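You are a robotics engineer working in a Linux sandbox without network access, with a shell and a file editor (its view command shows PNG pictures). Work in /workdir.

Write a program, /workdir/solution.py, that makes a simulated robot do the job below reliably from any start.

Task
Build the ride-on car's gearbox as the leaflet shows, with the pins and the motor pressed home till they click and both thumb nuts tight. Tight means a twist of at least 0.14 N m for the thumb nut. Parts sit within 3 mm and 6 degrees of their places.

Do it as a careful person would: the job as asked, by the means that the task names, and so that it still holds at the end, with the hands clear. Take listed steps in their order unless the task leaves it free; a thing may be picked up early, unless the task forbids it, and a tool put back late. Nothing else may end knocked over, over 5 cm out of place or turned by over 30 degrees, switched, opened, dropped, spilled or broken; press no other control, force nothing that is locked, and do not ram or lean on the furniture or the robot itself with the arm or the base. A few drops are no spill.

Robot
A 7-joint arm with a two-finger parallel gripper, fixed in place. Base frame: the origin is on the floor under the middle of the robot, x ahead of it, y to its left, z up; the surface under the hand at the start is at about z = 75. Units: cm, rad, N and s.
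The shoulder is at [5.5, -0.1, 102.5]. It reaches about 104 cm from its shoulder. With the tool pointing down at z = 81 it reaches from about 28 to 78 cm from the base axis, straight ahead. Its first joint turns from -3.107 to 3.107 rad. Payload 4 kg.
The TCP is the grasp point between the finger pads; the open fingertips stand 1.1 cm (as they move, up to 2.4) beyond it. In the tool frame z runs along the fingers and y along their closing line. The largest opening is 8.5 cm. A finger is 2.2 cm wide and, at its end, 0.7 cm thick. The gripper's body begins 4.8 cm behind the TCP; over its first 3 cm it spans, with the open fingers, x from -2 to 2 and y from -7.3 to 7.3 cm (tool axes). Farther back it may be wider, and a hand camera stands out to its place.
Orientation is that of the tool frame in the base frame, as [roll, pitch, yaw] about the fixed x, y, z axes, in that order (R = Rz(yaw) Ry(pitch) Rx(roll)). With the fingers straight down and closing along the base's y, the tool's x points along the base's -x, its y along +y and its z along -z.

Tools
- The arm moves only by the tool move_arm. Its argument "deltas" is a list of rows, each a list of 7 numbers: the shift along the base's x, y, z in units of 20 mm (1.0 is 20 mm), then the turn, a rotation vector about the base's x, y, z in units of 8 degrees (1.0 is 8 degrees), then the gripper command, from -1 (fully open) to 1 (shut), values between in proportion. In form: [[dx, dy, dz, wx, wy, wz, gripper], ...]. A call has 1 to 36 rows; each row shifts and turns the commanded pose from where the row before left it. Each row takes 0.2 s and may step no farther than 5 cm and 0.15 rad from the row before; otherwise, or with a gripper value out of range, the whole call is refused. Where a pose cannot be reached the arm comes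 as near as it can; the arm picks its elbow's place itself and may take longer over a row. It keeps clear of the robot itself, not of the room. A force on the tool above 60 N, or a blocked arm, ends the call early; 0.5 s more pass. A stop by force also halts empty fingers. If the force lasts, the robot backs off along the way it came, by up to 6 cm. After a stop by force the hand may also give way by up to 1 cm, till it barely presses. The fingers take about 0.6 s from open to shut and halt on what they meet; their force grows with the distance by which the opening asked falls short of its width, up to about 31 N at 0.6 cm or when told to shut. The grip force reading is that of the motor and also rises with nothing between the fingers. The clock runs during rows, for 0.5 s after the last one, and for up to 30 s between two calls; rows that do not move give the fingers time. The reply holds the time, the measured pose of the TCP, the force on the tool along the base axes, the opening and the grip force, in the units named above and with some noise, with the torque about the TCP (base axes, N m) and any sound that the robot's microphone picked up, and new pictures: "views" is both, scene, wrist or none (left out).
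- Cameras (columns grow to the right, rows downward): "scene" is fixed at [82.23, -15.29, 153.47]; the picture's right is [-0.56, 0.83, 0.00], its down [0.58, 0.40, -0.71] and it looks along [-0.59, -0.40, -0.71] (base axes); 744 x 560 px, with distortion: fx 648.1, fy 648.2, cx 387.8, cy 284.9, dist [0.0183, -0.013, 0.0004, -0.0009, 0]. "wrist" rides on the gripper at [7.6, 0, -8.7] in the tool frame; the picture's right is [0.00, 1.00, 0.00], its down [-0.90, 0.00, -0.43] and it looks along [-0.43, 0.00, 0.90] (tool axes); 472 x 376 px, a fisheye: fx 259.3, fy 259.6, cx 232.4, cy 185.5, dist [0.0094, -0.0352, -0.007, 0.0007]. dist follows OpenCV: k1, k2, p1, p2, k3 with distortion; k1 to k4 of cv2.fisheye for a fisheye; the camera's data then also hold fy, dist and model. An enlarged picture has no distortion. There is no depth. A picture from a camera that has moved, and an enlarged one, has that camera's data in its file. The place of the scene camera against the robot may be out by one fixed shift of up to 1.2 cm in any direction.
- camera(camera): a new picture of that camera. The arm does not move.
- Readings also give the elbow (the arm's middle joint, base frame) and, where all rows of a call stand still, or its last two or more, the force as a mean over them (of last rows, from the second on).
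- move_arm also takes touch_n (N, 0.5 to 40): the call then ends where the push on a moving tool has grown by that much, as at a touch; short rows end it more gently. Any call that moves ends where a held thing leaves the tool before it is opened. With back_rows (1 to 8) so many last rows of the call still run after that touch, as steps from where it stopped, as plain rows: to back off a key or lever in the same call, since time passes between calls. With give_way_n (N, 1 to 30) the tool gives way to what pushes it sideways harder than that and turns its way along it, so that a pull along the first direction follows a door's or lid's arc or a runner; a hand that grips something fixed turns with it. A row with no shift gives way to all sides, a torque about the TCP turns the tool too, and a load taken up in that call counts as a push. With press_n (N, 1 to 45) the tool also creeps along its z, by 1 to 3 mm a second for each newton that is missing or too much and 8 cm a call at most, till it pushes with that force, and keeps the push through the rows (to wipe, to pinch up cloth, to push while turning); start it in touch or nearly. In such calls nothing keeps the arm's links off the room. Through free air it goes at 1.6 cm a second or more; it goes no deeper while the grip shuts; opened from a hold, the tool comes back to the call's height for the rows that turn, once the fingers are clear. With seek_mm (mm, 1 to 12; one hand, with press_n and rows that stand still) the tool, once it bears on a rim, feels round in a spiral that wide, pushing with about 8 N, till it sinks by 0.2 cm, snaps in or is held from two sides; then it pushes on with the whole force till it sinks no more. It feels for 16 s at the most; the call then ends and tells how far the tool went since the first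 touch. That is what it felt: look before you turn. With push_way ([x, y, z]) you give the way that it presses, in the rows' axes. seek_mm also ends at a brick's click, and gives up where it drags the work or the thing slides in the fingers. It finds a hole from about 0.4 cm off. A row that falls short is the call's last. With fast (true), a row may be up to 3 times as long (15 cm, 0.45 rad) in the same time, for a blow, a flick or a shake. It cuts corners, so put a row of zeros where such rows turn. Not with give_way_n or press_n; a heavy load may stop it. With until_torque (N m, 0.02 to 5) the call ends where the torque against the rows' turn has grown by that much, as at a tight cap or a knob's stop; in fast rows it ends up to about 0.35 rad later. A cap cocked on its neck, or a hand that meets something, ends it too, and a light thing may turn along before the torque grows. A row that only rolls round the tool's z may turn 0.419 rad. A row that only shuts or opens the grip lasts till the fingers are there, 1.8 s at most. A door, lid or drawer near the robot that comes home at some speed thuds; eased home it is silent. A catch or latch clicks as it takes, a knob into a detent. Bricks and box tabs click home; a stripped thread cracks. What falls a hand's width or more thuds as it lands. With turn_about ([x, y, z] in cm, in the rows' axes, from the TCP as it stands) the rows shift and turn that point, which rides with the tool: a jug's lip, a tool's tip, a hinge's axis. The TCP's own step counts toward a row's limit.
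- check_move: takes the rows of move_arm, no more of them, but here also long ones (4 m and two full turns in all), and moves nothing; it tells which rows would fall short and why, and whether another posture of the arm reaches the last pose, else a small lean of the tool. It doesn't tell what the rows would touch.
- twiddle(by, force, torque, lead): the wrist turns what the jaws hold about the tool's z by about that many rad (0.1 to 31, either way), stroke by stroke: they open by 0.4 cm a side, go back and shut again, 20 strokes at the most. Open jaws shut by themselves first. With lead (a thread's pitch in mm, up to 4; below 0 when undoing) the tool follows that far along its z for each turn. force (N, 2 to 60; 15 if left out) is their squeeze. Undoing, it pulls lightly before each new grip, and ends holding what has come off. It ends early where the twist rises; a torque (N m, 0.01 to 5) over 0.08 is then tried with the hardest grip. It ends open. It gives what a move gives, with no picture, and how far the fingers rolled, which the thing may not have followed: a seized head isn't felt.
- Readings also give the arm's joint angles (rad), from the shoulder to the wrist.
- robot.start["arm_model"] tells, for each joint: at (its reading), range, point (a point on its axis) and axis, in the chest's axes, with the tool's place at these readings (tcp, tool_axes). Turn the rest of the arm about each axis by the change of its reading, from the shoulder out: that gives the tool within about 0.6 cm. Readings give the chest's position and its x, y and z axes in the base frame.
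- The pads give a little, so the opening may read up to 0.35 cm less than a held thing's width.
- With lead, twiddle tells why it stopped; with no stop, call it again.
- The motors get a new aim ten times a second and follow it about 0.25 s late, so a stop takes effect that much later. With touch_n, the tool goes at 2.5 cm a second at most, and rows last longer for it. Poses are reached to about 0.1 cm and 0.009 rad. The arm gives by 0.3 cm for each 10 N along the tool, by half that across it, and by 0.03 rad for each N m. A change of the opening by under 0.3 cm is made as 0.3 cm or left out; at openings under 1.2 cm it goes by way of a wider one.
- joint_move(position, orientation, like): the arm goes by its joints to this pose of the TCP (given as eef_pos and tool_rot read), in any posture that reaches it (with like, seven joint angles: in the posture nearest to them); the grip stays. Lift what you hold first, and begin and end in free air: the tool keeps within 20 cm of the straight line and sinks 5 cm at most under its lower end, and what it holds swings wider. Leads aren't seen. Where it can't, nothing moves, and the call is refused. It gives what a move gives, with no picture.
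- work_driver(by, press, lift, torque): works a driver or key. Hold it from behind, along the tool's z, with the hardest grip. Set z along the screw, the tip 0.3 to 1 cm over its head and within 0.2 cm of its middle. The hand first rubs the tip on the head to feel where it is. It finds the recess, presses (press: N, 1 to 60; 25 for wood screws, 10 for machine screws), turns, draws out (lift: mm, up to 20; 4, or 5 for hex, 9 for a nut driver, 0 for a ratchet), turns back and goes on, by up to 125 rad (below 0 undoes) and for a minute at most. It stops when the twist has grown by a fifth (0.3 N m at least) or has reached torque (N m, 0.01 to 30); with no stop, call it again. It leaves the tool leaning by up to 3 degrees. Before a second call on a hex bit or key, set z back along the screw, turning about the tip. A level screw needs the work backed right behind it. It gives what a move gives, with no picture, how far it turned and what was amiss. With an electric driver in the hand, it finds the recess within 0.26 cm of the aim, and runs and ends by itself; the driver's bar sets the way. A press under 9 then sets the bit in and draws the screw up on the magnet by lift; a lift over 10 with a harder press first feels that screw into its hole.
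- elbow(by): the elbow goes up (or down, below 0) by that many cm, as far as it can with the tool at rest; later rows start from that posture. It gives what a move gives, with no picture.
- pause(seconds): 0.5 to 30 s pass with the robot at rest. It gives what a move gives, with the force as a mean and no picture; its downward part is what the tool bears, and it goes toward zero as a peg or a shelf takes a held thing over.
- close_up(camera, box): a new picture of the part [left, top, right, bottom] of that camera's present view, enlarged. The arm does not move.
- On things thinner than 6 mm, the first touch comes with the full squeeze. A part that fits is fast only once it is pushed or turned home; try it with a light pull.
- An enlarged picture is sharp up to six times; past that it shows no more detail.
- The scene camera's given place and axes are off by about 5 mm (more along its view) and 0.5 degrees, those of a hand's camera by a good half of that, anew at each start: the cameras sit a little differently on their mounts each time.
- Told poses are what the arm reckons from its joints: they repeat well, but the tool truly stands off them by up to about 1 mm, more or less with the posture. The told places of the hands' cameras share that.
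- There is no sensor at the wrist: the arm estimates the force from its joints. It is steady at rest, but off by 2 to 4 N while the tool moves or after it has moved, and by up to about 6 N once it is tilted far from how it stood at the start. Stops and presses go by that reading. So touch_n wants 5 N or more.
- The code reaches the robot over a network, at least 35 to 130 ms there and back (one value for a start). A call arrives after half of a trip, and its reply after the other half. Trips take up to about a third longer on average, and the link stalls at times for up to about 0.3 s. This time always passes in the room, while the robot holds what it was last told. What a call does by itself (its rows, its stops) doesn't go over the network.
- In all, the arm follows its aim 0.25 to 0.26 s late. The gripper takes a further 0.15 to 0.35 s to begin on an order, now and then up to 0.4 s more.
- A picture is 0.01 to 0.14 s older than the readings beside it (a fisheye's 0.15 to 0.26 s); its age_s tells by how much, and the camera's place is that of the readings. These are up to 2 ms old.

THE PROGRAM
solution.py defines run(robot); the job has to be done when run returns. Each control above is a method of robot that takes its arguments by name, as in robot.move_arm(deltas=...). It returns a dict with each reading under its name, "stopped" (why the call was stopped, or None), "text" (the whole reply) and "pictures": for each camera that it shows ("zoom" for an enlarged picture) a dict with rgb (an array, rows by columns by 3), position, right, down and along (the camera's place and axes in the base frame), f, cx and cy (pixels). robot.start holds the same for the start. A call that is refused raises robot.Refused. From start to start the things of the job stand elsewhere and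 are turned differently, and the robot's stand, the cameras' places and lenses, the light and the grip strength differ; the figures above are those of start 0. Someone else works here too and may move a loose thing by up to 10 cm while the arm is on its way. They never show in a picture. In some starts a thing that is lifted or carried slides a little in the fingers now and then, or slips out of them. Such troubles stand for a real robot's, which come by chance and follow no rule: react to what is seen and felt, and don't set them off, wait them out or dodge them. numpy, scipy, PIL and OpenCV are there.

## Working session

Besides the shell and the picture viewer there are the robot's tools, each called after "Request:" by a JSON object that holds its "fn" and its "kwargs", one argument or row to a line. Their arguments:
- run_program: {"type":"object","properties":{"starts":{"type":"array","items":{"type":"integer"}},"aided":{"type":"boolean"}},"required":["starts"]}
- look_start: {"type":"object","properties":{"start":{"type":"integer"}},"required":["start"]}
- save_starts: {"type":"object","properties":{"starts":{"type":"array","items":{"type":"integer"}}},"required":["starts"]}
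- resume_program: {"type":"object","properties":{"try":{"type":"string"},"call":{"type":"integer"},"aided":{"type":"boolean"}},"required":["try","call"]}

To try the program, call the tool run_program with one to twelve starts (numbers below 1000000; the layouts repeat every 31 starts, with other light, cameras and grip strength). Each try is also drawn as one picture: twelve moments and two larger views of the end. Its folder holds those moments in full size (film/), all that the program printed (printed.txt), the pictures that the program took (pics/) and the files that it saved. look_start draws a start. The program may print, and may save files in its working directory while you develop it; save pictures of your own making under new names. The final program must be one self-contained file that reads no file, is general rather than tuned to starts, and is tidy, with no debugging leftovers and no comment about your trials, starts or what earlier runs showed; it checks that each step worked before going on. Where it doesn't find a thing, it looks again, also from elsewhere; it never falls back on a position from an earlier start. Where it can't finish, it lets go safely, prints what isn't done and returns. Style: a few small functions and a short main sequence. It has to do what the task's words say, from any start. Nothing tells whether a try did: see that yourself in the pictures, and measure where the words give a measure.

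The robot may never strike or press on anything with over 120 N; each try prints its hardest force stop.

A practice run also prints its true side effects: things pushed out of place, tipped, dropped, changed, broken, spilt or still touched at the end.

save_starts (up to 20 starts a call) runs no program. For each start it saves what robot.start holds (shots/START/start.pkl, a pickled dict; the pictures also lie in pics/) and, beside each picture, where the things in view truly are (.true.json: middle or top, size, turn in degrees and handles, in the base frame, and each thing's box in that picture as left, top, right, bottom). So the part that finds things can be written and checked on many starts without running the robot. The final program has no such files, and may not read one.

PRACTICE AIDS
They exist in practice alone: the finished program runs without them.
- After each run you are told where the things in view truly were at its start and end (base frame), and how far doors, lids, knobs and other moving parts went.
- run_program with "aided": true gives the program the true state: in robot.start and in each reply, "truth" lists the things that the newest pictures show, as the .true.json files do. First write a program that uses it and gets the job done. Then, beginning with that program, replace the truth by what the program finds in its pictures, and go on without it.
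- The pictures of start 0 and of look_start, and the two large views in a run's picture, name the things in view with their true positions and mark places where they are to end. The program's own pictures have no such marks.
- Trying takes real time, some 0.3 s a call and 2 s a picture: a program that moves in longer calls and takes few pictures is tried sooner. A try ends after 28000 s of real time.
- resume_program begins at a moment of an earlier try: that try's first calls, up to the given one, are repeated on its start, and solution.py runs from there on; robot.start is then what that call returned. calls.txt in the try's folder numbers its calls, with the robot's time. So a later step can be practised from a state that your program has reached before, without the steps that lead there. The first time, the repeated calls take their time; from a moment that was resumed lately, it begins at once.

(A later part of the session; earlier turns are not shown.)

```bash
cd /workdir; cat dev/src/2_vision.py
```

```text
# ---------------------------------------------------------------- matching models to pictures

# Spreads: how far a pose may be off, as three shifts and three turns.
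LOOSE = (1, 1, 1, .3, .3, .3)
LEVEL = (1, 1, .03, .001, .001, .1)
FIXED = (.08, .08, .03, .002, .002, .004)
STANDING = (.12, .12, .04, .01, .01, .01)
IN_HAND = (.15, .04, .12, .008, .03, .008)
SCENE_SHIFT = (.15, .15, .05, .0002, .0002, .0002)
STILL = (1e-4,) * 6
ANY_TILT = (0, 12, 25, 38, 52, 66, 78, 90, 105, 120, 135, 150, 165, 180)
FOUND = .55     # the agreement at which a thing counts as seen
PLAIN = .68     # and at which a close inspection leaves no doubt


def visible(points, eye, placed):
    """Which points none of the placed shapes hides from the eye."""
    seen = np.ones(len(points), bool)
    for shape, place in placed:
        local, lens = apply(inv(place), points), point(inv(place), eye)
        rays = (lens - local) / norm(lens - local, axis=1)[:, None]
        near = seen & (norm(np.cross(shape.centre - local, rays), axis=1) < shape.radius)
        if near.any():
            seen[near] = ~shape.hides(local[near], lens)
    return seen


class Camera:
    """A camera's error: its pose is the true one in the frame of the told one."""

    def __init__(self):
        self.pose, self.wood = np.eye(4), np.array(WOOD)


class View:
    """An enlarged picture, with the camera and the hand as they stood."""

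    def __init__(self, picture, camera, tool, opening):
        self.picture, self.camera, self.tool = picture, camera, tool
        axes = np.c_[picture['right'], picture['down'], picture['along']]
        self.told = pose(picture['position'], Rotation.from_matrix(axes).as_rotvec())
        self.hand = Body('hand', hand_shape(round(min(opening, 8.5), 1)), place=tool)
        self.log = np.log(picture['rgb'].astype(np.float32) + 8)
        self.size = np.array(self.log.shape[1::-1])

    @property
    def pose(self):
        return self.told @ self.camera.pose

    def project(self, points):
        """The pixels of points, and the centimetres that a pixel spans there."""
        local, picture = apply(inv(self.pose), np.atleast_2d(points)), self.picture
        scale = np.maximum(local[:, 2], 1) / picture['f']
        return local[:, :2] / scale[:, None] + [picture['cx'], picture['cy']], scale

    def covers(self, pixels, margin=3):
        return ((pixels > margin) & (pixels < self.size - 1 - margin)).all(-1)

    def edges(self, shape, place, others):
        """A placed shape's edge points that show here, with their normals in the picture."""
        eye = point(inv(place), self.pose[:3, 3])
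        local = shape.edges(eye)
        local = local[~shape.hides(local[:, :3], eye)]
        points = apply(place, local[:, :3])
        pixels, _ = self.project(points)
        tangents = self.project(apply(place, local[:, :3] + .01 * local[:, 3:]))[0] - pixels
        normals = tangents[:, ::-1] * [1, -1] / (norm(tangents, axis=1)[:, None] + 1e-9)
        placed = [(body.shape, body.where(self.tool)) for body in (self.hand, *others)]
        shown = (self.covers(pixels) & visible(points, self.pose[:3, 3], placed)
                 & (self.hand.distance(points) > .07))
        return local[shown, :3], normals[shown]


def chroma(log):
    return np.stack([log[..., 0] - log[..., 1], log[..., 2] - log[..., 1], log.mean(-1)], -1)


def likeness(log, colour, camera):
    """How much each pixel is like a colour, from 0 to 1."""
    misses = (chroma(log) - camera.wood - colour.mean) / colour.spread
    return np.exp(-.5 * np.sum(misses ** 2, -1)).astype(np.float32)


def sample(image, pixels):
    x, y = np.moveaxis(pixels, -1, 0).astype(np.float32)
    return cv2.remap(image, x, y, cv2.INTER_LINEAR, borderMode=cv2.BORDER_REPLICATE)


class Patch:
    """A part of a picture at a shape's grain, on which poses of that shape are scored."""
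    WAYS = 12

    def __init__(self, view, shape, centre, reach, others):
        (middle,), (scale,) = view.project(centre)
        self.view, self.shape, self.others = view, shape, others
        self.grain = max(shape.grain, scale)
        self.step, self.slack = self.grain / scale, int(1.3 * reach / self.grain) + 1
        cells = np.arange(2 * (int(1.25 * shape.radius / self.grain) + self.slack) + 7)
        self.corner = middle - cells.mean() * self.step
        pixels = self.corner + self.step * np.stack(np.meshgrid(cells, cells), -1)
        log = sample(cv2.GaussianBlur(view.log, (0, 0), max(.7, self.step / 2)), pixels)
        inside = view.covers(pixels, 1)
        self.colour = likeness(log, shape.colour, view.camera) * inside if shape.colour else None
        dy, dx = np.gradient(log, axis=(0, 1))
        slopes = np.array([norm(dx * np.cos(a) + dy * np.sin(a), axis=2) for a in circle(self.WAYS) / 2])
        steepest = slopes.max(0) + 1e-6
        lines = (slopes / steepest) ** 8 * steepest ** 2 / (steepest ** 2 + .03 ** 2) * inside
        lines = np.array([cv2.GaussianBlur(line, (0, 0), .9) for line in lines], np.float32)
        self.lines = sliding_window_view(lines - lines.mean(0), (2 * self.slack + 1,) * 2, (1, 2))

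    def cells(self, points):
        return np.round((self.view.project(points)[0] - self.corner) / self.step).astype(np.int32)

    def edge_scores(self, place):
        """How well the shown edge points lie on lines, at each shift of the picture."""
        local, normals = self.view.edges(self.shape, place, self.others)
        x, y = np.clip(self.cells(apply(place, local)) - self.slack, 0, self.lines.shape[1] - 1).T
        ways = np.round(np.arctan2(normals[:, 1], normals[:, 0]) / np.pi * self.WAYS).astype(int)
        total = np.zeros(self.lines.shape[3:], np.float32)
        for cell in zip(ways % self.WAYS, y, x):
            total += self.lines[cell]
        return 3 * (total - .05 * len(x)) / (len(x) / 2 + .3 * len(self.shape.rims) + 20)

    def colour_scores(self, place):
        """The shape's colour inside its outline less that just outside, at each shift."""
        whole, paint = np.zeros((2, *self.colour.shape), np.uint8)
        for painted, hull in self.shape.hulls:
            corners = cv2.convexHull(self.cells(apply(place, hull)))
            for mask in (whole, paint)[:1 + painted]:
                cv2.fillConvexPoly(mask, corners, 1)
        band = cv2.dilate(whole, np.ones((7, 7))) - whole
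        kernel = np.float32(paint / (paint.sum() + 1) - band / (band.sum() + 1))
        inner = slice(self.slack, -self.slack)
        return cv2.matchTemplate(self.colour.astype(np.float32), kernel[inner, inner], cv2.TM_CCORR)

    def scores(self, place):
        return self.edge_scores(place) + (0 if self.colour is None else .5 * self.colour_scores(place))

    def score(self, place):
        return self.scores(place)[self.slack, self.slack]


def match_edges(view, body, others, reach):
    """A body's edge points and their normals, with the pixels of the edges found near them."""
    place = body.where(view.tool)
    local, normals = view.edges(body.shape, place, others)
    if not len(local):
        return local, normals, normals
    pixels, scale = view.project(apply(place, local))
    span = max(2, reach / scale.mean())
    steps = np.linspace(-span, span, 25)
    image = cv2.GaussianBlur(view.log, (0, 0), max(.9, span / 7))
    profiles = sample(image, pixels[:, None] + steps[:, None] * normals[:, None])
    slopes = norm(np.gradient(profiles, axis=1), axis=2)
    left, middle, right = slopes[:, :-2], slopes[:, 1:-1], slopes[:, 2:]
    peaks = (middle > left) & (middle >= right) & (middle > .006)
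    best = np.argmax(peaks * np.sqrt(middle) * np.exp(-(steps[1:-1] / span) ** 2), 1)
    rows = np.arange(len(best))
    exact = steps[1:-1] + span / 24 * (left - right) / np.minimum(left - 2 * middle + right, -1e-9)
    found = peaks[rows, best]
    return local[found], normals[found], (pixels + exact[rows, best, None] * normals)[found]


def match_whole(view, body, others, reach):
    """The same, from the shift of the picture at which the whole body fits best."""
    place = body.where(view.tool)
    local, normals = view.edges(body.shape, place, others)
    patch = Patch(view, body.shape, point(place, body.shape.centre), reach, others)
    shift = np.array(cv2.minMaxLoc(np.float32(patch.scores(place)))[3]) - patch.slack
    return local, normals, view.project(apply(place, local))[0] + shift * patch.step


def edge_equations(view, body, match, free, tolerance):
    """Weighted misses of matched edge points, and their derivatives by the free poses."""
    local, normals, targets = match
    place, camera = body.where(view.tool), view.pose
    points = apply(place, local)
    pixels, scale = view.project(points)
    misses = np.sum((targets - pixels) * normals, 1) * scale
    seen = apply(inv(camera), points)
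    slopes = np.c_[normals, -np.sum(normals * seen[:, :2], 1) / seen[:, 2]] @ camera[:3, :3].T
    rows = np.zeros((len(points), len(free), 6))
    for thing, sign, frame, origin in ((body, 1, body.frame(view.tool), place),
                                       (view.camera, -1, view.told, camera)):
        if thing in free:
            moments = np.cross(points - origin[:3, 3], slopes)
            rows[:, free.index(thing)] = sign * np.c_[slopes @ frame[:3, :3], moments @ frame[:3, :3]]
    variance = (.015 ** 2 + (.3 * scale) ** 2) * max(1, len(points) / 12)
    weights = (variance * (1 + (misses / tolerance) ** 2) ** 2) ** -.5
    return np.c_[rows.reshape(len(points), 6 * len(free)), misses] * weights[:, None]


def fit(views, spreads, world, jump=0, reaches=(.25, .15, .1, .07, .05, .05)):
    """Moves bodies and cameras, each within its spread, till the edges lie on the pictures'."""
    free = list(spreads)
    starts, firmness = [thing.pose for thing in free], 1 / np.concatenate(list(spreads.values()))
    pairs = [(view, body) for view in views for body in free if isinstance(body, Body)]
    for match, reach in [(match_whole, jump)] * (jump > 0) + [(match_edges, r) for r in reaches]:
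        matches = [match(view, body, [b for b in world if b is not body], reach) for view, body in pairs]
        for _ in range(4):
            strain = np.concatenate([difference(s, thing.pose) for s, thing in zip(starts, free)])
            system = np.concatenate(
                [np.c_[np.diag(firmness), -strain * firmness]]
                + [edge_equations(*pair, found, free, reach / 2) for pair, found in zip(pairs, matches)])
            steps = np.linalg.lstsq(system[:, :-1], system[:, -1], rcond=None)[0]
            for thing, step in zip(free, steps.reshape(-1, 6)):
                thing.pose = nudged(thing.pose, step)


def agreement(views, body, world):
    """How well the pictures bear out a body's pose."""
    others, scores = [b for b in world if b is not body], []
    for view in views:
        place = body.where(view.tool)
        scores.append(Patch(view, body.shape, point(place, body.shape.centre), 0, others).score(place))
    return np.mean(scores)


def search(views, body, world, guesses, reach, rise=0, spread=LOOSE, axes=np.eye(3)):
    """Puts a body at the best pose near one of the guesses and tells how well that agrees.

    The guesses are shifted by up to reach along the first two axes, and by up to rise along the third.
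    """
    shape, others = body.shape, [b for b in world if b is not body]
    centre = point(guesses, shape.centre).mean(0)
    patches = [Patch(view, shape, centre, np.hypot(reach, rise) + 1, others) for view in views]
    grain = min(patch.grain for patch in patches)
    level = np.arange(-reach, reach + 1e-6, grain * 1.3)
    shifts = grid(level, level, np.linspace(-rise, rise, 2 * round(rise / grain / 3) + 1)) @ axes.T
    cells = [np.clip(p.cells(centre + shifts) - p.cells(centre) + p.slack, 0, 2 * p.slack).T for p in patches]
    peaks = []
    for guess in guesses:
        total = sum(patch.scores(guess)[y, x] for patch, (x, y) in zip(patches, cells))
        peaks.append((total.max(), pose(shifts[total.argmax()]) @ guess))
    tried, results = [], []
    for _, place in sorted(peaks, key=lambda peak: -peak[0]):
        axis = place[:3, 2 if shape.symmetric else 0]
        if len(tried) < 5 and all(axis @ other < .9 for other in tried):
            tried.append(axis)
            body.pose = inv(body.frame(views[0].tool)) @ place
            fit(views, {body: spread}, world, reaches=grain * np.array([3, 2, 1.5, 1, .7]))
            results.append((np.mean([patch.score(body.where(views[0].tool)) for patch in patches]), body.pose))
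    score, body.pose = max(results, key=lambda result: result[0])
    return score


def straighten(views, body, world):
    """Stands a body upright if the pictures bear that out about as well as its lean."""
    leaning, score = body.pose, agreement(views, body, world)
    top = pose(point(leaning, body.shape.hull[:, 2].max() * Z))
    body.pose = top @ pose(turn=swing(leaning[:3, 2], Z)) @ inv(top) @ leaning
    fit(views, {body: (.3, .3, .3, .002, .002, .05)}, world)
    if agreement(views, body, world) < .93 * score:
        body.pose = leaning


def resting_poses(shape, spot, tilts=ANY_TILT):
    """The ways in which a shape may lie with its middle over a spot on the board or the table."""
    if shape.symmetric:
        turns = np.concatenate([about(Z, circle(round(23 * np.sin(angle)) + 1)) @ about(Y, angle)
                                for angle in np.radians(tilts)])
    else:
        turns = about(Z, circle(60))
    places = np.r_[spot[:2], 0] - point(turns, shape.centre)
    places[:, 2] = BOARD_Z - BOARD_THICKNESS / 2 - apply(turns, shape.hull)[..., 2].min(1)
    return pose(places) @ turns


def colour_spots(view, shape, frame, extent, known=()):
    """Where the picture has lone patches of a shape's colour and size, on a plane of the frame.

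    Patches that lie on the fingers or on a known thing count for less.
    """
    image = likeness(cv2.GaussianBlur(view.log, (0, 0), 1), shape.colour, view.camera)
    free = np.ones_like(image)
    for hull in [apply(body.pose, hull) for body in known for _, hull in body.shape.hulls] + [
            apply(view.tool, hull) for _, hull in view.hand.shape.hulls[:6]]:
        cv2.fillConvexPoly(free, cv2.convexHull(np.int32(view.project(hull)[0])), .25)
    paint = np.ptp(np.concatenate([hull for painted, hull in shape.hulls if painted]), axis=0)
    cell = paint.max() / 22
    xs, ys = (np.arange(low, high, cell) for low, high in extent)
    points = apply(frame, grid(xs, ys, [shape.centre[2]]))
    pixels = view.project(points)[0].reshape(len(xs), len(ys), 2)
    plane = sample(image * cv2.erode(free, np.ones((5, 5))), pixels) * np.float32(view.covers(pixels))
    plane = cv2.GaussianBlur(plane, (0, 0), paint[1] / 4.5 / cell)
    halo = cv2.circle(np.zeros((41, 41), np.uint8), (20, 20), 20, 1)
    blobs = ((plane - cv2.dilate(plane, halo)) * (plane == cv2.dilate(plane, np.ones((9, 9))))).ravel()
    return [(blobs[i], points[i]) for i in np.argsort(-blobs)[:8] if blobs[i] > .02]
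```

```bash
cd /workdir; cat dev/src/3_arm.py
```

```text
# ---------------------------------------------------------------- the arm

SHOULDER = np.array([6, 0, 102.5])
UPPER_ARM, FOREARM, HAND = 42.08, 31.44, 30.95
LENS = np.array([7.63, 0, -8.68])
LENS_POSE = pose(LENS) @ about(Y, -.4448) @ about(Z, np.pi / 2)
SAFE_Z = BOARD_Z + 8.4      # above the studs and all that stands on the board
GIVE = .06                  # cm for each N with which the tool bears down
ROOM = 3.0                  # a gap this wide counts as free


def wrist_of(tools):
    return point(tools, (0, 0, -HAND)) - SHOULDER


def heading_of(vectors):
    return np.arctan2(vectors[..., 1], vectors[..., 0])


def strain(tools):
    """How awkward tool poses are for the arm with its elbow up; infinite out of reach."""
    wrist = wrist_of(tools)
    span = norm(wrist, axis=-1)
    cosine = (span ** 2 + FOREARM ** 2 - UPPER_ARM ** 2) / (2 * span * FOREARM)
    slope = np.arccos(wrist[..., 2] / span) + np.arccos(np.clip(cosine, -1, 1))
    hand = inv(about(Z, heading_of(wrist)) @ about(Y, slope)) @ tools
    roll = np.arctan(hand[..., 1, 2] / (hand[..., 0, 2] + 1e-9))
    hand = about(Z, -roll) @ hand
    bend = np.arctan2(hand[..., 0, 2], hand[..., 2, 2])
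    twist = heading_of(-(about(Y, -bend) @ hand)[..., 0])
    reached = ((span > 26.3) & (span < 71.7) & (abs(bend) < 1.9) & (abs(twist) < 2.7)
               & (norm((tools[..., :3, 3] - SHOULDER)[..., :2], axis=-1) > 20))
    cost = .05 * twist ** 4 / 4 + .4 * roll ** 2 + 2 * np.maximum(.35 - bend, 0) + .2 * np.maximum(span - 68, 0)
    return np.where(reached, cost, np.inf)


def posture(tool):
    """A tool pose as position, lean, and twist against the arm's heading."""
    lean = swing(-Z, tool[:3, 2])
    twist = heading_of((pose(turn=-lean) @ tool)[:, 0]) - heading_of(wrist_of(tool))
    return np.r_[tool[:3, 3], lean, (twist + np.pi) % (2 * np.pi) - np.pi]


def tools_at(postures):
    """The tool poses of postures, drawn in or pushed out to where the arm reaches."""
    tools = pose(postures[:, :3], postures[:, 3:6]) @ DOWN
    wrist = wrist_of(tools)
    flat, rise = norm(wrist[:, :2], axis=1), wrist[:, 2]
    wanted = np.clip(flat, np.sqrt(np.maximum(26 ** 2 - rise ** 2, 225)), np.sqrt(72 ** 2 - rise ** 2))
    tools[:, :2, 3] += wrist[:, :2] * (wanted / flat - 1)[:, None]
    return tools @ about(Z, -heading_of(wrist) - postures[:, 6])


def eased(change, step):
    """Fractions of a move that starts and ends gently, in rows of about step at the most."""
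    rows = int(1.5 * max(norm(change[:3]) / step, norm(change[3:]) / .13)) + 1
    return (1 - np.cos(np.linspace(0, np.pi, rows + 1)[1:, None])) / 2


def leg(start, end):
    return start + eased(end - start, 3.5) * (end - start)


def clearance(points, tools, bodies):
    """For each tool pose, the least gap between points that ride with it and the bodies."""
    cloud = apply(tools, points)
    gaps = np.full(cloud.shape[:-1], ROOM)
    for body in bodies:
        near = norm(cloud - body.centre, axis=-1) < body.shape.radius + ROOM
        gaps[near] = np.minimum(gaps[near], body.distance(cloud[near]))
    return gaps.min(-1)


def crowding(gaps, least=.1):
    return np.where(gaps > least, .3 / np.maximum(gaps, least) - .3 / ROOM, np.inf)


class Arm:
    """The robot, with the pose that it was last told, what it holds and its cameras."""

    def __init__(self, robot):
        self.robot, self.lenses = robot, robot.start['pictures']
        self.cameras = {'wrist': Camera(), 'scene': Camera()}
        self.load, self.opening, self.clicked = None, 8.5, False
        self.read(robot.start)
        self.aim = self.tool

    def read(self, reply):
        self.reply, self.width = reply, reply['grip_width']
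        self.tool = pose(reply['eef_pos'], Rotation.from_euler('xyz', reply['tool_rot']).as_rotvec())
        self.clicked |= 'snap' in reply['text']

    @property
    def lag(self):
        """How far the tool stands above where it was told to go."""
        return self.tool[2, 3] - self.aim[2, 3]

    @property
    def bearing(self):
        """The force with which the tool bears down, by how much the arm gives."""
        return self.lag / GIVE

    def call(self, control, **arguments):
        """Uses a control that moves the arm by itself; tells why it stopped."""
        self.read(getattr(self.robot, control)(**arguments))
        self.aim = self.tool
        return self.reply['stopped'] or ''

    def follow(self, path, hold=1, **options):
        """Goes through tool poses; tells whether a touch ended the move early."""
        steps, last = [], self.aim
        for target in list(path) + [path[-1]] * hold:
            change, last = difference(last, target), target
            count = int(max(norm(change[:3]) / 4.8, norm(change[3:]) / .145)) + 1
            steps += [change / count] * count
        for first in range(0, len(steps), 36):
            rows = [[*(step[:3] / 2), *np.degrees(step[3:] / 8), 1 - self.opening / 4.25]
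                    for step in steps[first:first + 36]]
            self.read(self.robot.move_arm(deltas=np.array(rows).tolist(), **options))
            if self.reply['stopped']:
                break
        stopped = self.reply['stopped'] or ''
        self.aim = self.tool if stopped else last
        if self.load and (self.width < .2 or 'left the tool' in stopped):
            self.let_go(fall=self.load.where(self.tool)[2, 3] - BOARD_Z)
            raise Setback('it slipped out of the fingers')
        if stopped and 'as much as was ask' not in stopped:
            raise Setback(stopped)
        return bool(stopped)

    def glide(self, target, step=1.0, **options):
        """Goes straight to a pose."""
        change = difference(self.aim, target)
        return self.follow([nudged(self.aim, part * change) for part in eased(change, step)], **options)

    def grip(self, opening):
        self.opening = min(opening, 8.5)
        self.follow([self.aim], hold=2)

    def let_go(self, fall=0):
        self.load.pose, self.load.held, self.load = raised(self.load.where(self.tool), -fall), False, None

    def outline(self):
        """Points on the hand and on what it holds, in the tool frame."""
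        points = hand_shape(round(min(max(self.width, self.opening), 8.5), 1)).skin
        return np.r_[points, apply(self.load.pose, self.load.shape.skin)] if self.load else points

    def travel(self, target, obstacles):
        """Goes to a pose: straight if it is close by, else up, over the things on the board and down."""
        if norm(difference(self.aim, target) * [1, 1, 0, 8, 8, 8]) < 1:
            self.glide(target)
        else:
            self.follow([*self.route(target, obstacles), target])
        miss = norm(difference(self.tool, target) * np.repeat([1, 15], 3))
        if miss > .17:
            self.aim = self.tool
            if miss > .6:
                raise Setback('the arm did not get there')
            self.glide(target)

    def route(self, target, obstacles):
        start, end, points = posture(self.aim), posture(target), self.outline()
        start[6] += 2 * np.pi * round((self.reply['joint angles'][6] - start[6]) / (2 * np.pi))
        routes = []
        for extra, power in ((0, 1), (0, 3), (0, .4), (8, 1), (8, 3), (8, .4), (18, 1)):
            parts = np.r_[[[0]], eased(end - start, 3.5)]
            over = start + (end - start) * parts ** np.repeat([1, power], [3, 4])
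            lowest = apply(tools_at(over), points)[..., 2].min(1)
            over[:, 2] += np.maximum(SAFE_Z + extra - lowest, 0)
            routes.append((clearance(points, tools_at(over), obstacles).min(), over))
            if routes[-1][0] > 1:
                break
        over = max(routes, key=lambda route: route[0])[1]
        return tools_at(np.r_[leg(start, over[0]), over[1:], leg(over[-1], end)])

    def settle(self, target, local):
        """Goes to a pose, and repeats small moves till a point of the tool frame is right over its place."""
        wanted = point(target, local)
        for attempt in range(6):
            self.glide(target, step=.4, hold=0)
            miss = (wanted - point(self.tool, local)) * [1, 1, 0]
            if norm(miss) < .03 + .005 * attempt:
                break
            target = pose(.7 * miss) @ target
        self.aim = raised(self.aim, self.lag)

    def eye(self, name, tool):
        """The true pose of a camera."""
        lens = self.lenses[name]
        axes = Rotation.from_matrix(np.c_[lens['right'], lens['down'], lens['along']]).as_rotvec()
        return (tool @ LENS_POSE if name == 'wrist' else pose(lens['position'], axes)) @ self.cameras[name].pose

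    def zoom(self, name, target, half):
        """An enlarged picture round a point, in a list that is empty if the camera does not cover it."""
        lens, local = self.lenses[name], point(inv(self.eye(name, self.tool)), target)
        off_axis = np.arctan2(norm(local[:2]), local[2])
        spread = off_axis if name == 'wrist' else np.tan(min(off_axis, 1.5))
        pixel = [lens['cx'], lens['cy']] + lens['f'] * spread * local[:2] / (norm(local[:2]) + 1e-9)
        size, half = lens['rgb'].shape[1::-1], max(20, lens['f'] * np.arctan(half / norm(local)))
        low, high = np.clip(pixel - half, 0, size), np.clip(pixel + half, 0, size)
        if (high - low).min() < 25:
            return []
        picture = self.robot.close_up(camera=name, box=np.r_[low, high].astype(int).tolist())['pictures']['zoom']
        return [View(picture, self.cameras[name], self.tool, self.width)]
```

```bash
cd /workdir; sed -n 1,400p dev/src/4_job.py
```

```text
# ---------------------------------------------------------------- the things of the job

# A part starts to go in with its origin at the mouth, a point of the base. It is measured at
# the height hover, has caught at the depth bite, for which it may take some force, and is
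# home at the depth travel.
Seat = namedtuple('Seat', 'base mouth travel bite hover force', defaults=(.3, .7, 5))
Grasp = namedtuple('Grasp', 'tool width cost')

PLAY = 1.3      # how much wider than a part the fingers open
MISSES = [(0, 0)] * 3 + [(r * np.cos(a), r * np.sin(a)) for r, a in grid([.1, .18], 2 * circle(5))]


class Cell:
    """The arm and what is known of the things round it."""

    def __init__(self, robot):
        self.arm = Arm(robot)
        self.board, self.fittings = Body('board', BOARD), Body('fittings', FITTINGS)
        self.case, self.leaflet = Body('case', CASE), Body('leaflet', LEAFLET)
        self.pins = [Body(f'pin {n + 1}', PIN, Seat(self.case, boss, boss[2] - .3, .3, 1.3, 15))
                     for n, boss in enumerate(BOSSES)]
        gears = [Body(name, shape, Seat(pin, (0, 0, 5.2), 5.5 - boss[2]))
                 for (name, shape), pin, boss in zip(GEARS.items(), self.pins, BOSSES)]
        cover = Body('cover', COVER, Seat(self.case, (0, 0, 3.68), 1.55, .4))
        nuts = [Body(f'thumb nut {n + 1}', NUT, Seat(self.case, (*stud, 7.1), 1.2))
                for n, stud in enumerate(STUDS)]
        motor = Body('motor', MOTOR, Seat(cover, (*MOTOR_AXIS, 3.77), 1.85, 1.0, 1.4))
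        self.parts = [*self.pins, *gears, cover, *nuts, motor]
        self.to_do, self.misses, self.luck = list(self.parts), 0, np.random.default_rng(0)

    @property
    def world(self):
        return [body for body in (self.board, self.fittings, self.case, self.leaflet, *self.parts)
                if body.pose is not None]

    def obstacles(self, *but):
        return [body for body in self.world if not body.held and body not in but]

    def go(self, target):
        self.arm.travel(target, self.obstacles())


def mouth_of(part):
    return point(part.seat.base.pose, part.seat.mouth)


def depth_of(part, tool):
    return mouth_of(part)[2] - part.where(tool)[2, 3]


def engaged(part):
    """Whether a part that is not held stands in its seat, if not yet home."""
    return (norm((part.pose[:3, 3] - mouth_of(part))[:2]) < .3 and tilt(part.pose) < .1
            and part.seat.bite - .15 < depth_of(part, None) < part.seat.travel + .4)


def at_home(part):
    return engaged(part) and depth_of(part, None) > part.seat.travel - .22


# ---------------------------------------------------------------- finding things

def viewpoints(target, distance, twists, leans):
    """Tool poses from which the wrist camera sees a point, clear above the fingers."""
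    twist, lean = grid(twists, leans).T
    turns = about(Z, heading_of(target - SHOULDER)) @ about(Y, -lean) @ about(Z, twist) @ DOWN
    return pose(target - point(turns, LENS + distance * np.array([-.2, 0, .98]))) @ turns


def look(cell, target, distance, half, sides=(0,), twists=np.arange(-2, 2.1, .5), slant=0):
    """Wrist pictures of a point, taken about from above and from places side by side."""
    tools = viewpoints(target, distance, twists, np.arange(-.6, 1, .1))
    stations = tools[:, None] @ pose(np.multiply.outer(sides, Y))
    rays = tools[:, :3, :3] @ [-.2, 0, .98]
    outward = np.arcsin(rays[:, :2] @ (target - SHOULDER)[:2] / norm((target - SHOULDER)[:2]))
    gaps = clearance(cell.arm.outline(), stations, cell.obstacles())
    cost = (strain(stations) + crowding(gaps, 1)).max(1) + 4 * (outward - slant) ** 2 + .1 * abs(
        np.array([posture(tool)[6] for tool in tools]))
    if not np.isfinite(cost.min()):
        raise Setback('there is no place to look from')
    views = []
    for station in stations[cost.argmin()]:
        cell.go(station)
        views += cell.arm.zoom('wrist', target, half)
    return views


def spot_case(cell):
    """Finds the case roughly in the scene camera's picture."""
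    arm, case = cell.arm, cell.case
    view, = arm.zoom('scene', point(arm.eye('scene', None), 100 * Z), 200)
    results = [(0, None)]
    for _, spot in colour_spots(view, CASE, pose(BOARD_Z * Z), ((-40, 80), (-80, 80))):
        if 28 < norm((spot - SHOULDER)[:2]) < 72:
            guesses = raised(resting_poses(CASE, spot), BOARD_THICKNESS / 2)
            results.append((search([view], case, [], guesses, 4, spread=LEVEL), case.pose))
    score, case.pose = max(results, key=lambda result: result[0])
    return score > FOUND / 2


def measure_case(cell):
    """Measures the case, and with it the wrist camera's error, from four sides."""
    case, camera, centre = cell.case, cell.arm.cameras['wrist'], cell.case.centre - 2 * Z
    views = look(cell, centre, 30, 13, twists=[0])
    if search(views, case, [], case.pose @ about(Z, circle(2)), 3, spread=LEVEL) < FOUND:
        return False
    centre, rough, results = case.centre - 2 * Z, case.pose, []
    for twist, distance, slant in ((-1.6, 22, 0), (1.6, 22, 0), (0, 22, -.35)):
        views += look(cell, centre, distance, 10.5, twists=[twist], slant=slant)
    for depth in (-.8, -.4, 0, .4, .8):
        case.pose, camera.pose = rough, pose(depth * Z)
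        fit(views, {case: LEVEL, camera: (.3, .3, .3, .01, .01, .01)}, [case], jump=1.2)
        results.append((agreement(views, case, [case]), case.pose, camera.pose))
    score, case.pose, camera.pose = max(results, key=lambda result: result[0])
    return score > FOUND


def find_case(cell):
    """Finds the case; where the arm may hide it, swings the arm aside and looks again."""
    arm, start = cell.arm, posture(cell.arm.tool)
    arm.call('elbow', by=30)
    for turn in (.7, -.7, 0):
        if spot_case(cell) and measure_case(cell):
            cell.board.pose = cell.fittings.pose = cell.case.pose
            return
        cell.case.pose = None
        heading = heading_of(start[:3] - SHOULDER) + turn
        cell.go(about(Z, heading) @ pose((38, 0, 108)) @ DOWN)
    raise Setback('the case was not found')


def overview(cell, shift=0):
    """Wrist pictures that cover the board and its surroundings."""
    stations = apply(cell.board.pose, grid(np.array([-33, -11, 11, 33]) + shift, [2], [0]))
    return [view for station in stations for view in look(cell, station, 42, 25)]


def measure_bench(cell, views):
    """Measures the board, its colour, the scene camera's error and the leaflet."""
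    arm, board = cell.arm, cell.board
    fit(views, {board: (.3, .3, .01, .001, .001, .02)}, cell.world, reaches=(.5, .3, .2))
    cell.fittings.pose = board.pose
    scene = arm.zoom('scene', board.pose[:3, 3], 45)
    wood = apply(board.pose, grid(np.arange(-30, 30), np.arange(-12, 12), [0]))
    for group in (views, scene):
        colours = [sample(view.log, view.project(wood)[0][None])[0, view.covers(view.project(wood)[0])]
                   for view in group]
        group[0].camera.wood = np.median(chroma(np.concatenate(colours)), 0)
    fit(scene + arm.zoom('scene', cell.case.centre, 11),
        {cell.case: STILL, scene[0].camera: (.8, .8, .8, .01, .01, .01)}, cell.world, jump=2.5)
    guess = board.pose @ pose((16, 17.5, -BOARD_THICKNESS), (1.067, 0, 0))
    cell.leaflet.pose = guess
    search(scene + views, cell.leaflet, cell.world, guess[None], 14, spread=(3, 3, .3, .05, .02, .05))


def examine(cell, part, views, spot, reaches, tilts=ANY_TILT):
    """Searches pictures for a part near a spot, on the bench or on top of the gearbox."""
    for reach in reaches:
        guesses, rise = resting_poses(part.shape, spot, tilts), 1.0
        if (abs(point(inv(cell.case.pose), spot)[:2]) < np.add((8.5, 4), reach)).all():
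            guesses, rise = raised(guesses, 4), 4.8
        score, spot = search(views, part, cell.world, guesses, reach, rise), part.centre
    if part.shape is PIN and part.pose[:3, 2] @ (SHOULDER + 90 * Z - spot) < 0:
        part.pose = part.pose @ pose(2 * PIN.centre) @ DOWN     # its two ends are alike
    return score


def astray(cell, spot):
    """How far a spot is from the board and the strip of table round it."""
    return max(0, *abs(point(inv(cell.board.pose), spot)[:2] - (0, 1.5)) - (37, 17))


def doubt(cell, part):
    """How much it speaks against a pose that it is taken, lies in another thing or is far off."""
    skin, others = apply(part.pose, part.shape.skin), cell.obstacles(part, part.seat.base)
    sunk = -min(body.distance(skin).min() for body in others)
    taken = any(body.shape is part.shape and norm(body.centre - part.centre) < 1 for body in others)
    return 9 * taken + .6 * max(0, sunk - .5) + .1 * astray(cell, part.centre)


def leads(cell, views, part):
    """The spots that have a part's colour, each after its strength, the strongest first."""
    known, found = cell.obstacles(part, cell.board), []
    blobs = [blob for view in views
             for blob in colour_spots(view, part.shape, cell.board.pose, ((-50, 50), (-26, 28)), known)]
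    for strength, spot in sorted(blobs, key=lambda blob: -blob[0]):
        if astray(cell, spot) < 5 and all(norm(spot - other) > max(2, part.shape.radius) for _, other in found):
            found.append((strength, spot))
    return found[:6]


def survey(cell, views, part):
    """The rough poses in which pictures from afar may show a part, the likeliest first."""
    found, part.pose = [(FOUND, None)], None
    for strength, spot in leads(cell, views, part):
        if max(score for score, _ in found) > 1.1 + 2 * strength:
            break
        near = sorted(views, key=lambda view: norm(view.project(spot)[0] - view.size / 2))
        near = near[:1 + near[1].covers(near[1].project(spot)[0][0], 30)]
        score = examine(cell, part, near, spot, [4.5, 2] if part.shape is MOTOR else [2 + part.shape.radius / 3])
        found.append((score + 2 * strength - doubt(cell, part), part.pose))
    return [place for _, place in sorted(found, key=lambda result: -result[0])]


def inspect(cell, part):
    """Measures a part from close by; tells whether it is still about where it was."""
    spot, size = part.centre, part.shape.radius
    views = [view for sides, slant in (((0,), .65), ((-10, 10), .25))
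             for view in look(cell, spot, 21 + size / 2, size + 2.5, sides, slant=slant)]
    if examine(cell, part, views, spot, [2]) - doubt(cell, part) < PLAIN:
        return False
    fit(views, {part: (.3, .3, .3, .1, .1, .1)}, cell.world, reaches=(.1, .07, .05, .05))
    if tilt(part.pose) < .2:
        straighten(views, part, cell.world)
    return True


def whereabouts(cell, part):
    """Rough poses for a part: where it was last seen, then by its colour, then from a close search."""
    last = cell.case.centre if part.pose is None else part.centre
    yield part.pose
    if part.shape.colour:
        yield from survey(cell, overview(cell), part)[:3]
    tiles = apply(cell.board.pose, grid(np.arange(-36, 37, 12), [-11, 1, 13], [0]))
    for tile in sorted(tiles, key=lambda tile: norm(tile - last)):
        part.pose = None
        views = look(cell, tile, 30, 11, sides=(-8, 8), slant=.1)
        if examine(cell, part, views, tile, [6.5, 2], (0, 40, 66, 90)) - doubt(cell, part) > FOUND:
            yield part.pose


def find(cell, part):
    for part.pose in whereabouts(cell, part):
        if part.pose is not None and inspect(cell, part):
            return
    part.pose = None
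    raise Setback('it was not found')


# ---------------------------------------------------------------- choosing grasps

def pad_fit(handle, leans):
    """Shifts of the pads against a handle's middle, and for each lean how poorly they hold it."""
    across, depth = grid(np.arange(-.8, .81, .2), np.arange(-.4, 1.6, .05)).T
    length = handle.high - handle.low
    line = np.linspace(-length / 2, length / 2, 40)[:, None, None]
    x, z = line * np.sin(leans)[:, None] - across, -line * np.cos(leans)[:, None] - depth
    held = np.mean((abs(x) < 1.08) & (z < 0) & (z > -3.7), 0)
    cost = 3 * (1 - held) + .6 * abs(across) + .5 * abs(depth - length / 2)
    return np.c_[across, 0 * across, depth - fingertip(handle.width)], np.where(held * length > .22, cost, np.inf)


def grasps(cell, part):
    """The grasps, as tool poses in the part's frame, that the arm can make where it lies."""
    leans, found = np.radians(np.arange(-144, 145, 6)), []
    for handle in part.shape.handles:
        shifts, pad_cost = pad_fit(handle, leans)
        half, tip = (handle.width + PLAY) / 2, fingertip(handle.width)
        fingers = grid([-1.1, 0, 1.1], [-half - .7, -half, half, half + .7], tip - np.arange(0, 2.1, .5))
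        tips = grid([-1.1, 1.1], [-half - .7, 0, half + .7], [tip])
        middle = pose((handle.x, handle.y, (handle.low + handle.high) / 2))
        frames = middle @ about(Z, handle.headings)[:, None] @ DOWN @ about(Y, leans)
        gaps = part.shape.distance(apply(frames[0, :, None] @ pose(shifts), fingers)).min(-1)
        pad_cost[gaps < .13] = np.inf
        slant = np.pi - tilt(part.pose @ frames)
        usable = (slant < 1.1) & np.isfinite(strain(part.pose @ frames) + pad_cost.min(1))
        for heading, lean in zip(*np.nonzero(usable)):
            tools = frames[heading, lean] @ pose(shifts)
            cost = np.where(clearance(tips, part.pose @ tools, [cell.board]) > .1, pad_cost[lean], np.inf)
            found.append(Grasp(tools[cost.argmin()], handle.width, cost.min() + handle.cost
                               + 2.5 * abs(leans[lean]) + .6 * slant[heading, lean] ** 2))
    return [grasp for grasp in found if np.isfinite(grasp.cost)]


def approach_cost(cell, part, grasp):
    """What it costs to come in to a grasp and to lift the part from there."""
    hand, tool = hand_shape(round(min(grasp.width + PLAY, 8.5), 1)).skin, part.pose @ grasp.tool
    tools = np.r_[tool @ pose(np.outer([0, -2, -4], Z)), [raised(tool, 3)]]
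    gaps = clearance(hand, tools, cell.obstacles(part, cell.board))
    body = clearance(hand[hand[:, 2] < -1.5], tools[:1], [part, cell.board])
    return (strain(tools) + crowding(np.minimum(gaps, body - .3))).max()


def best_seating(cell, part, held, width):
    """The cost and the turn about the upright of the best way to bring a held part home."""
    turns = about(Z, circle(24) if part.shape.symmetric else circle(1))
    homes = pose(mouth_of(part) - part.seat.travel * Z - cell.case.pose[:3, 3]) @ cell.case.pose @ turns
    tools, hand = homes @ inv(held), hand_shape(round(min(width + .8, 8.5), 1)).skin
    gaps = np.minimum(*clearance(hand, raised(tools, [[0], [2]]), cell.obstacles(part)))
    scene = cell.arm.eye('scene', None)[:3, 3] - mouth_of(part)
    facing = np.cos(heading_of(tools[:, :3, 0]) - heading_of(scene))
    cost = strain(raised(tools, [[0], [8]])).max(0) + crowding(gaps) + .8 * np.maximum(facing + .4, 0)
    return cost.min(), turns[cost.argmin()]


def choose_grasp(cell, part):
    """The best grasp from which the part can go in, else the best to set it down anew with."""
    best, seatings = Grasp(None, 0, np.inf), {}
    for grasp in sorted(grasps(cell, part), key=lambda grasp: grasp.cost):
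        held = inv(grasp.tool)
        kind = tuple(held[:3, 2 * part.shape.symmetric:].round(2).flat)
        if grasp.cost > best.cost:
            break
        if kind not in seatings:
            seatings[kind] = min(best_seating(cell, part, held, grasp.width)[0], 6)
        cost = grasp.cost + seatings[kind] + cell.luck.random() * cell.misses / 3
        if cost < best.cost:
            grasp = grasp._replace(cost=cost + approach_cost(cell, part, grasp))
            best = min(best, grasp, key=lambda grasp: grasp.cost)
    if best.tool is None:
        raise Setback('the hand cannot get at it')
    return best


# ---------------------------------------------------------------- handling

def pick(cell, part):
    """Takes a part, after a last look at whether it is still there."""
    arm, grasp = cell.arm, choose_grasp(cell, part)
    arm.opening = min(grasp.width + PLAY, 8.5)
    cell.go(part.pose @ grasp.tool @ pose(-4 * Z))
    views = arm.zoom('wrist', part.centre, part.shape.radius + 1)
    fit(views, {part: (.15, .15, .04, .01, .01, .01)}, cell.world)
    if agreement(views, part, cell.world) < FOUND:
        raise Setback('it is no longer there')
    target = part.pose @ grasp.tool
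    arm.glide(target, step=.45, touch_n=7)
    if norm(arm.tool[:3, 3] - target[:3, 3]) > .3:
        raise Setback('the fingers met something')
    arm.grip(0)
    if abs(arm.width - grasp.width) > .3:
        raise Setback('the fingers missed it')
    slip = (inv(arm.tool) @ target)[:3, 3] * [1, 0, 1]
    part.pose, part.held, arm.load = pose(slip) @ inv(grasp.tool), True, part
    arm.glide(raised(arm.aim, 3))


def release(arm, rise):
    """Opens the fingers a little and draws the hand back."""
    arm.glide(raised(arm.aim, arm.lag), hold=0)
    if arm.load:
        arm.let_go()
    arm.grip(arm.width + .8)
    arm.glide(arm.aim @ pose(-rise * Z))


def free_spot(cell, part):
    """A place on the board with room round it, at an easy reach."""
    spots = apply(cell.board.pose, grid(np.arange(-27, 28, 1.5), np.arange(-7, 10, 1.5), [.5]))
    room = np.min([body.distance(spots) for body in cell.obstacles(part, cell.board)], 0)
    reach = norm((spots - SHOULDER)[:, :2], axis=1)
    return spots[np.argmax(np.minimum(room, part.shape.radius + 4) - .1 * abs(reach - 55))] - .5 * Z


def set_down(cell, part):
    """Puts a held part on a free spot, as nearly upright as the hand can lean."""
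    arm, spot = cell.arm, free_spot(cell, part)
    upright = np.arctan2(-part.pose[0, 2], -part.pose[2, 2])
    heading, lean = grid(circle(24), np.clip(upright, -1.1, 1.1) * np.linspace(.6, 1, 11)).T
    turns = about(Z, heading) @ DOWN @ about(Y, lean)
    places = spot - point(turns @ part.pose, part.shape.centre)
    places[:, 2] = spot[2] - apply(turns @ part.pose, part.shape.hull)[..., 2].min(1)
    tools, hand = pose(places) @ turns, hand_shape(round(min(arm.width + .8, 8.5), 1)).skin
    gaps = np.minimum(clearance(np.r_[hand, arm.outline()], tools, cell.obstacles(cell.board)),
                      clearance(hand[hand[:, 2] < -1.5], tools, [cell.board]) - .3)
    cost = strain(raised(tools, [[0], [6]])).max(0) + crowding(gaps) + 6 * tilt(tools @ part.pose)
    if not np.isfinite(cost.min()):
        raise Setback('there is no room to set it down')
    cell.go(raised(tools[cost.argmin()], 1.5))
    arm.glide(raised(arm.aim, -1.7), step=.25, touch_n=5)
    release(arm, 4)


def seating_pose(cell, part, turn, depth, offset=(0, 0)):
    """The tool pose that has a held part at some depth in its seat."""
    place = cell.case.pose @ turn
    place[:3, 3] = mouth_of(part) + [*offset, -depth]
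    return place @ inv(part.pose)


def sight_seat(cell, part, turn):
    """Carries a held part to where the wrist camera sees its seat past it, and measures the seat."""
    arm, mouth = cell.arm, mouth_of(part)
    tool = seating_pose(cell, part, turn, mouth[2] - SAFE_Z)
    marks = mouth + (.4 + part.shape.radius / 3) * about(Z, circle(8))[:, :3, 0]
    hand = hand_shape(round(arm.width, 1))
    for back, way in grid([0, 2, 3.5, 5, 7, 10, 13], np.radians([180, 90, -90])):
        heading = heading_of(tool[:3, 0]) + way
        station = pose(back * np.array([np.cos(heading), np.sin(heading), 0])) @ tool
        seen = visible(marks, point(station, LENS), [(hand, station), (part.shape, station @ part.pose)])
        if seen.all() and np.isfinite(strain(station)):
            break
    cell.go(station)
    views = arm.zoom('wrist', mouth, part.shape.radius + 1.5)
    fit(views, {part.seat.base: spread_of(part.seat.base)}, cell.world)
    measure_hold(cell, part, arm.zoom('wrist', point(part.where(arm.tool), part.shape.centre), part.shape.radius + 1.2))
    return views


def measure_hold(cell, part, views):
```

```bash
cd /workdir; sed -n 401,900p dev/src/4_job.py
```

```text
    """Measures how a part sits in the fingers; it may have slid or swung between the pads."""
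    tool = cell.arm.tool
    fit(views, {part: IN_HAND}, cell.world)
    held, score = part.pose, agreement(views, part, cell.world)
    pads = pose((fingertip(cell.arm.width) - .6) * Z)
    guesses = tool @ pads @ about(Y, np.linspace(-.5, .5, 15)) @ inv(pads) @ held
    if search(views, part, cell.world, guesses, 1.2, spread=IN_HAND, axes=tool[:3, [0, 2, 1]]) < 1.25 * score:
        part.pose = held


def scene_view(cell, target, half):
    """The scene camera's picture round a point at the case, unless the arm hides the case."""
    views, camera = cell.arm.zoom('scene', target, half), cell.arm.cameras['scene']
    before = camera.pose
    fit(views, {cell.case: STILL, camera: SCENE_SHIFT}, cell.world)
    if views and agreement(views, cell.case, cell.world) > .1:
        return views
    camera.pose = before
    return []


def spread_of(base):
    return STANDING if base.shape is PIN else FIXED


def measure_gap(cell, part, seat_views):
    """Measures a held part against its seat just below it, with both cameras."""
    arm, base = cell.arm, part.seat.base
    centre, size = point(part.where(arm.tool), part.shape.centre), part.shape.radius + 1.2
    views = arm.zoom('wrist', centre, size) + scene_view(cell, centre - Z, size + 1.5)
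    measure_hold(cell, part, views)
    fit(seat_views + views, {part: IN_HAND, cell.case: FIXED, base: spread_of(base),
                             arm.cameras['scene']: SCENE_SHIFT}, cell.world)


def dragging(cell, part):
    """Whether the case has come up with a part that was drawn back from its seat."""
    case, mouth = cell.case, mouth_of(part)
    views, resting = cell.arm.zoom('wrist', mouth, 7) + cell.arm.zoom('scene', mouth, 7), case.pose
    fit(views, {case: (.2, .2, .3, .05, .05, .02)}, cell.world, reaches=(.5, .4, .25, .15, .1))
    rise, case.pose = point(case.pose @ inv(resting), mouth)[2] - mouth[2], resting
    return rise > .25


def push(arm, distance, force):
    """Lowers the tool in steps till it has gone that far, bears that force or something clicks."""
    floor = arm.tool[2, 3] - distance
    while arm.tool[2, 3] > floor and arm.bearing < force and not arm.clicked:
        step = np.clip(min(arm.tool[2, 3] - floor, (force - arm.bearing) * GIVE) + .03, .1, .6)
        arm.follow(raised(arm.aim, -step * np.array([.4, .8, 1])), hold=0)


def lower(arm, part, depth, force):
    """Pushes a held part toward a depth in its seat, and tells how deep it got."""
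    push(arm, depth - depth_of(part, arm.tool), force)
    return depth_of(part, arm.tool)


def enter(cell, part, turn):
    """Brings a held part into the mouth of its seat, measuring anew after each miss."""
    arm, seat = cell.arm, part.seat
    seat_views = sight_seat(cell, part, turn)
    for offset in MISSES:
        cell.go(seating_pose(cell, part, turn, -seat.hover))
        measure_gap(cell, part, seat_views)
        arm.settle(seating_pose(cell, part, turn, -seat.hover, offset), part.pose[:3, 3])
        if lower(arm, part, seat.bite, seat.force) >= seat.bite or arm.clicked:
            return
        arm.glide(raised(arm.aim, arm.lag + .55), step=.3)
        if dragging(cell, part):
            arm.glide(raised(arm.aim, -.55), step=.3)
            return
    raise Setback('it does not go in')


def slide_home(arm, part, depth):
    """Lowers a held part to a depth, turning it to and fro where teeth stand on teeth."""
    arm.glide(raised(arm.aim, min(0, depth_of(part, arm.aim) - depth + 1)), step=.3, touch_n=6)
    for sweep in (.35, -.7, .7, -.7, .9, -1.1) * (part.shape.symmetric and part.shape is not NUT) + (0,):
        if lower(arm, part, depth + .05, 6) > depth - .15 or not sweep:
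            return
        arm.glide(raised(arm.aim, arm.lag - .15), hold=0)
        axis = pose(part.where(arm.aim)[:3, 3])
        arm.follow(axis @ about(Z, np.linspace(0, sweep, int(abs(sweep) / .06))) @ inv(axis) @ arm.aim)


def check(cell, part):
    """Measures a part that was just let go, from where the hand is."""
    arm, base, size = cell.arm, part.seat.base, part.shape.radius + 1.5
    views = arm.zoom('wrist', part.centre, size) + scene_view(cell, part.centre, size + 1.5)
    fit(views, {part: (.15, .15, .3, .02, .02, .02), cell.case: FIXED, base: spread_of(base),
                arm.cameras['scene']: SCENE_SHIFT}, cell.world)
    if agreement(views[:1], part, cell.world) < FOUND * .6 or not engaged(part):
        raise Setback('it does not stand in its seat')


def insert(cell, part, turn):
    arm, seat = cell.arm, part.seat
    enter(cell, part, turn)
    if part.shape is not PIN:
        slide_home(arm, part, seat.travel - (.55 if part.shape is NUT else .15 if part.shape is MOTOR else 0))
    if part.shape in (PIN, MOTOR):
        lower(arm, part, seat.travel + .3, 18)
    release(arm, 4.5)
    part.pose[2, 3] = max(part.pose[2, 3], mouth_of(part)[2] - seat.travel)
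    check(cell, part)


def stand_over(cell, part, height, opening):
    """Brings the fingertips straight down over a part's axis, to some height above its foot."""
    arm = cell.arm
    tools = pose(point(part.pose, height * Z) + fingertip(opening) * Z) @ about(Z, circle(24)) @ DOWN
    gaps = clearance(hand_shape(opening).skin, tools, cell.obstacles(part))
    twists = np.array([posture(tool)[6] for tool in tools])
    target = tools[np.argmin(strain(tools) - 3 * np.minimum(gaps, 1) + abs(twists))]
    arm.opening = opening
    cell.go(raised(target, 2.5))
    arm.settle(raised(target, 1), (0, 0, 0))
    arm.glide(raised(arm.aim, -1), step=.25, touch_n=7)


def press_home(cell, part):
    """Presses a part that has not yet clicked with the shut fingertips."""
    arm = cell.arm
    left = part.seat.travel - depth_of(part, None)
    stand_over(cell, part, part.shape.hull[:, 2].max() + .3, 0)
    push(arm, left + .9, 28)
    arm.glide(raised(arm.tool, 4))
    part.pose = raised(part.pose, -left) if arm.clicked else part.pose
    check(cell, part)
    if not arm.clicked:
        raise Setback('it has not clicked')


def tighten(cell, nut):
    """Runs a thumb nut down its stud till the twist reaches 0.2 N m."""
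    arm = cell.arm
    stand_over(cell, nut, .55, 3.2)
    for _ in range(8):
        stopped = arm.call('twiddle', by=31, force=15, torque=.2, lead=.8)
        if stopped:
            break
    arm.opening = arm.width
    arm.glide(raised(arm.aim, 4))
    nut.pose[2, 3] = mouth_of(nut)[2] - nut.seat.travel
    check(cell, nut)
    if 'torque asked for' not in stopped:
        raise Setback('it is not tight')


def attempt(cell, part):
    """One go at a part; tells whether it is home."""
    if not part.held:
        find(cell, part)
        if not (at_home(part) or engaged(part) and part.shape in (PIN, NUT, MOTOR)):
            pick(cell, part)
    if part.held:
        cost, turn = best_seating(cell, part, part.pose, cell.arm.width)
        if not np.isfinite(cost):
            set_down(cell, part)
            return False
        cell.arm.clicked = False
        insert(cell, part, turn)
    if part.shape is NUT:
        tighten(cell, part)
    elif part.shape in (PIN, MOTOR) and not cell.arm.clicked:
        press_home(cell, part)
    return at_home(part)


def clear_hand(cell, keep=False):
    """Draws the hand up, after setting down what it holds unless that is to be kept."""
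    arm = cell.arm
    for _ in range(3):
        try:
            if not arm.load:
                arm.glide(raised(arm.aim, arm.lag), hold=0)
                arm.grip(arm.width + .8)
            elif not keep:
                set_down(cell, arm.load)
            cell.go(raised(arm.aim, max(0, SAFE_Z + 6 - arm.aim[2, 3])))
            return
        except Setback as setback:
            print(f'clearing the hand: {setback}')


def install(cell, part):
    cell.arm.clicked = False
    for cell.misses in range(10):
        try:
            if attempt(cell, part):
                return
        except Setback as setback:
            print(f'{part.name}: {setback}')
        clear_hand(cell, keep=part.shape is PIN or cell.misses % 2 == 0)
    raise Setback(f'the {part.name} is not in place')


def prepare(cell):
    find_case(cell)
    views = overview(cell)
    measure_bench(cell, views)
    for pin, hole in zip(cell.pins, RACK):
        pin.pose = cell.board.pose @ pose((*hole, 0))
    for part in cell.parts[len(cell.pins):]:
        part.pose = survey(cell, views, part)[0]
    for part in cell.parts:
        if part.pose is None or part.shape is MOTOR:
            find(cell, part)


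def run(robot):
    cell = Cell(robot)
    try:
        prepare(cell)
        while cell.to_do:
            install(cell, cell.to_do[0])
            cell.to_do.pop(0)
    except (Setback, robot.Refused) as setback:
        print(f'Stopped: {setback}. Not done:', ', '.join(part.name for part in cell.to_do))
    clear_hand(cell)
```

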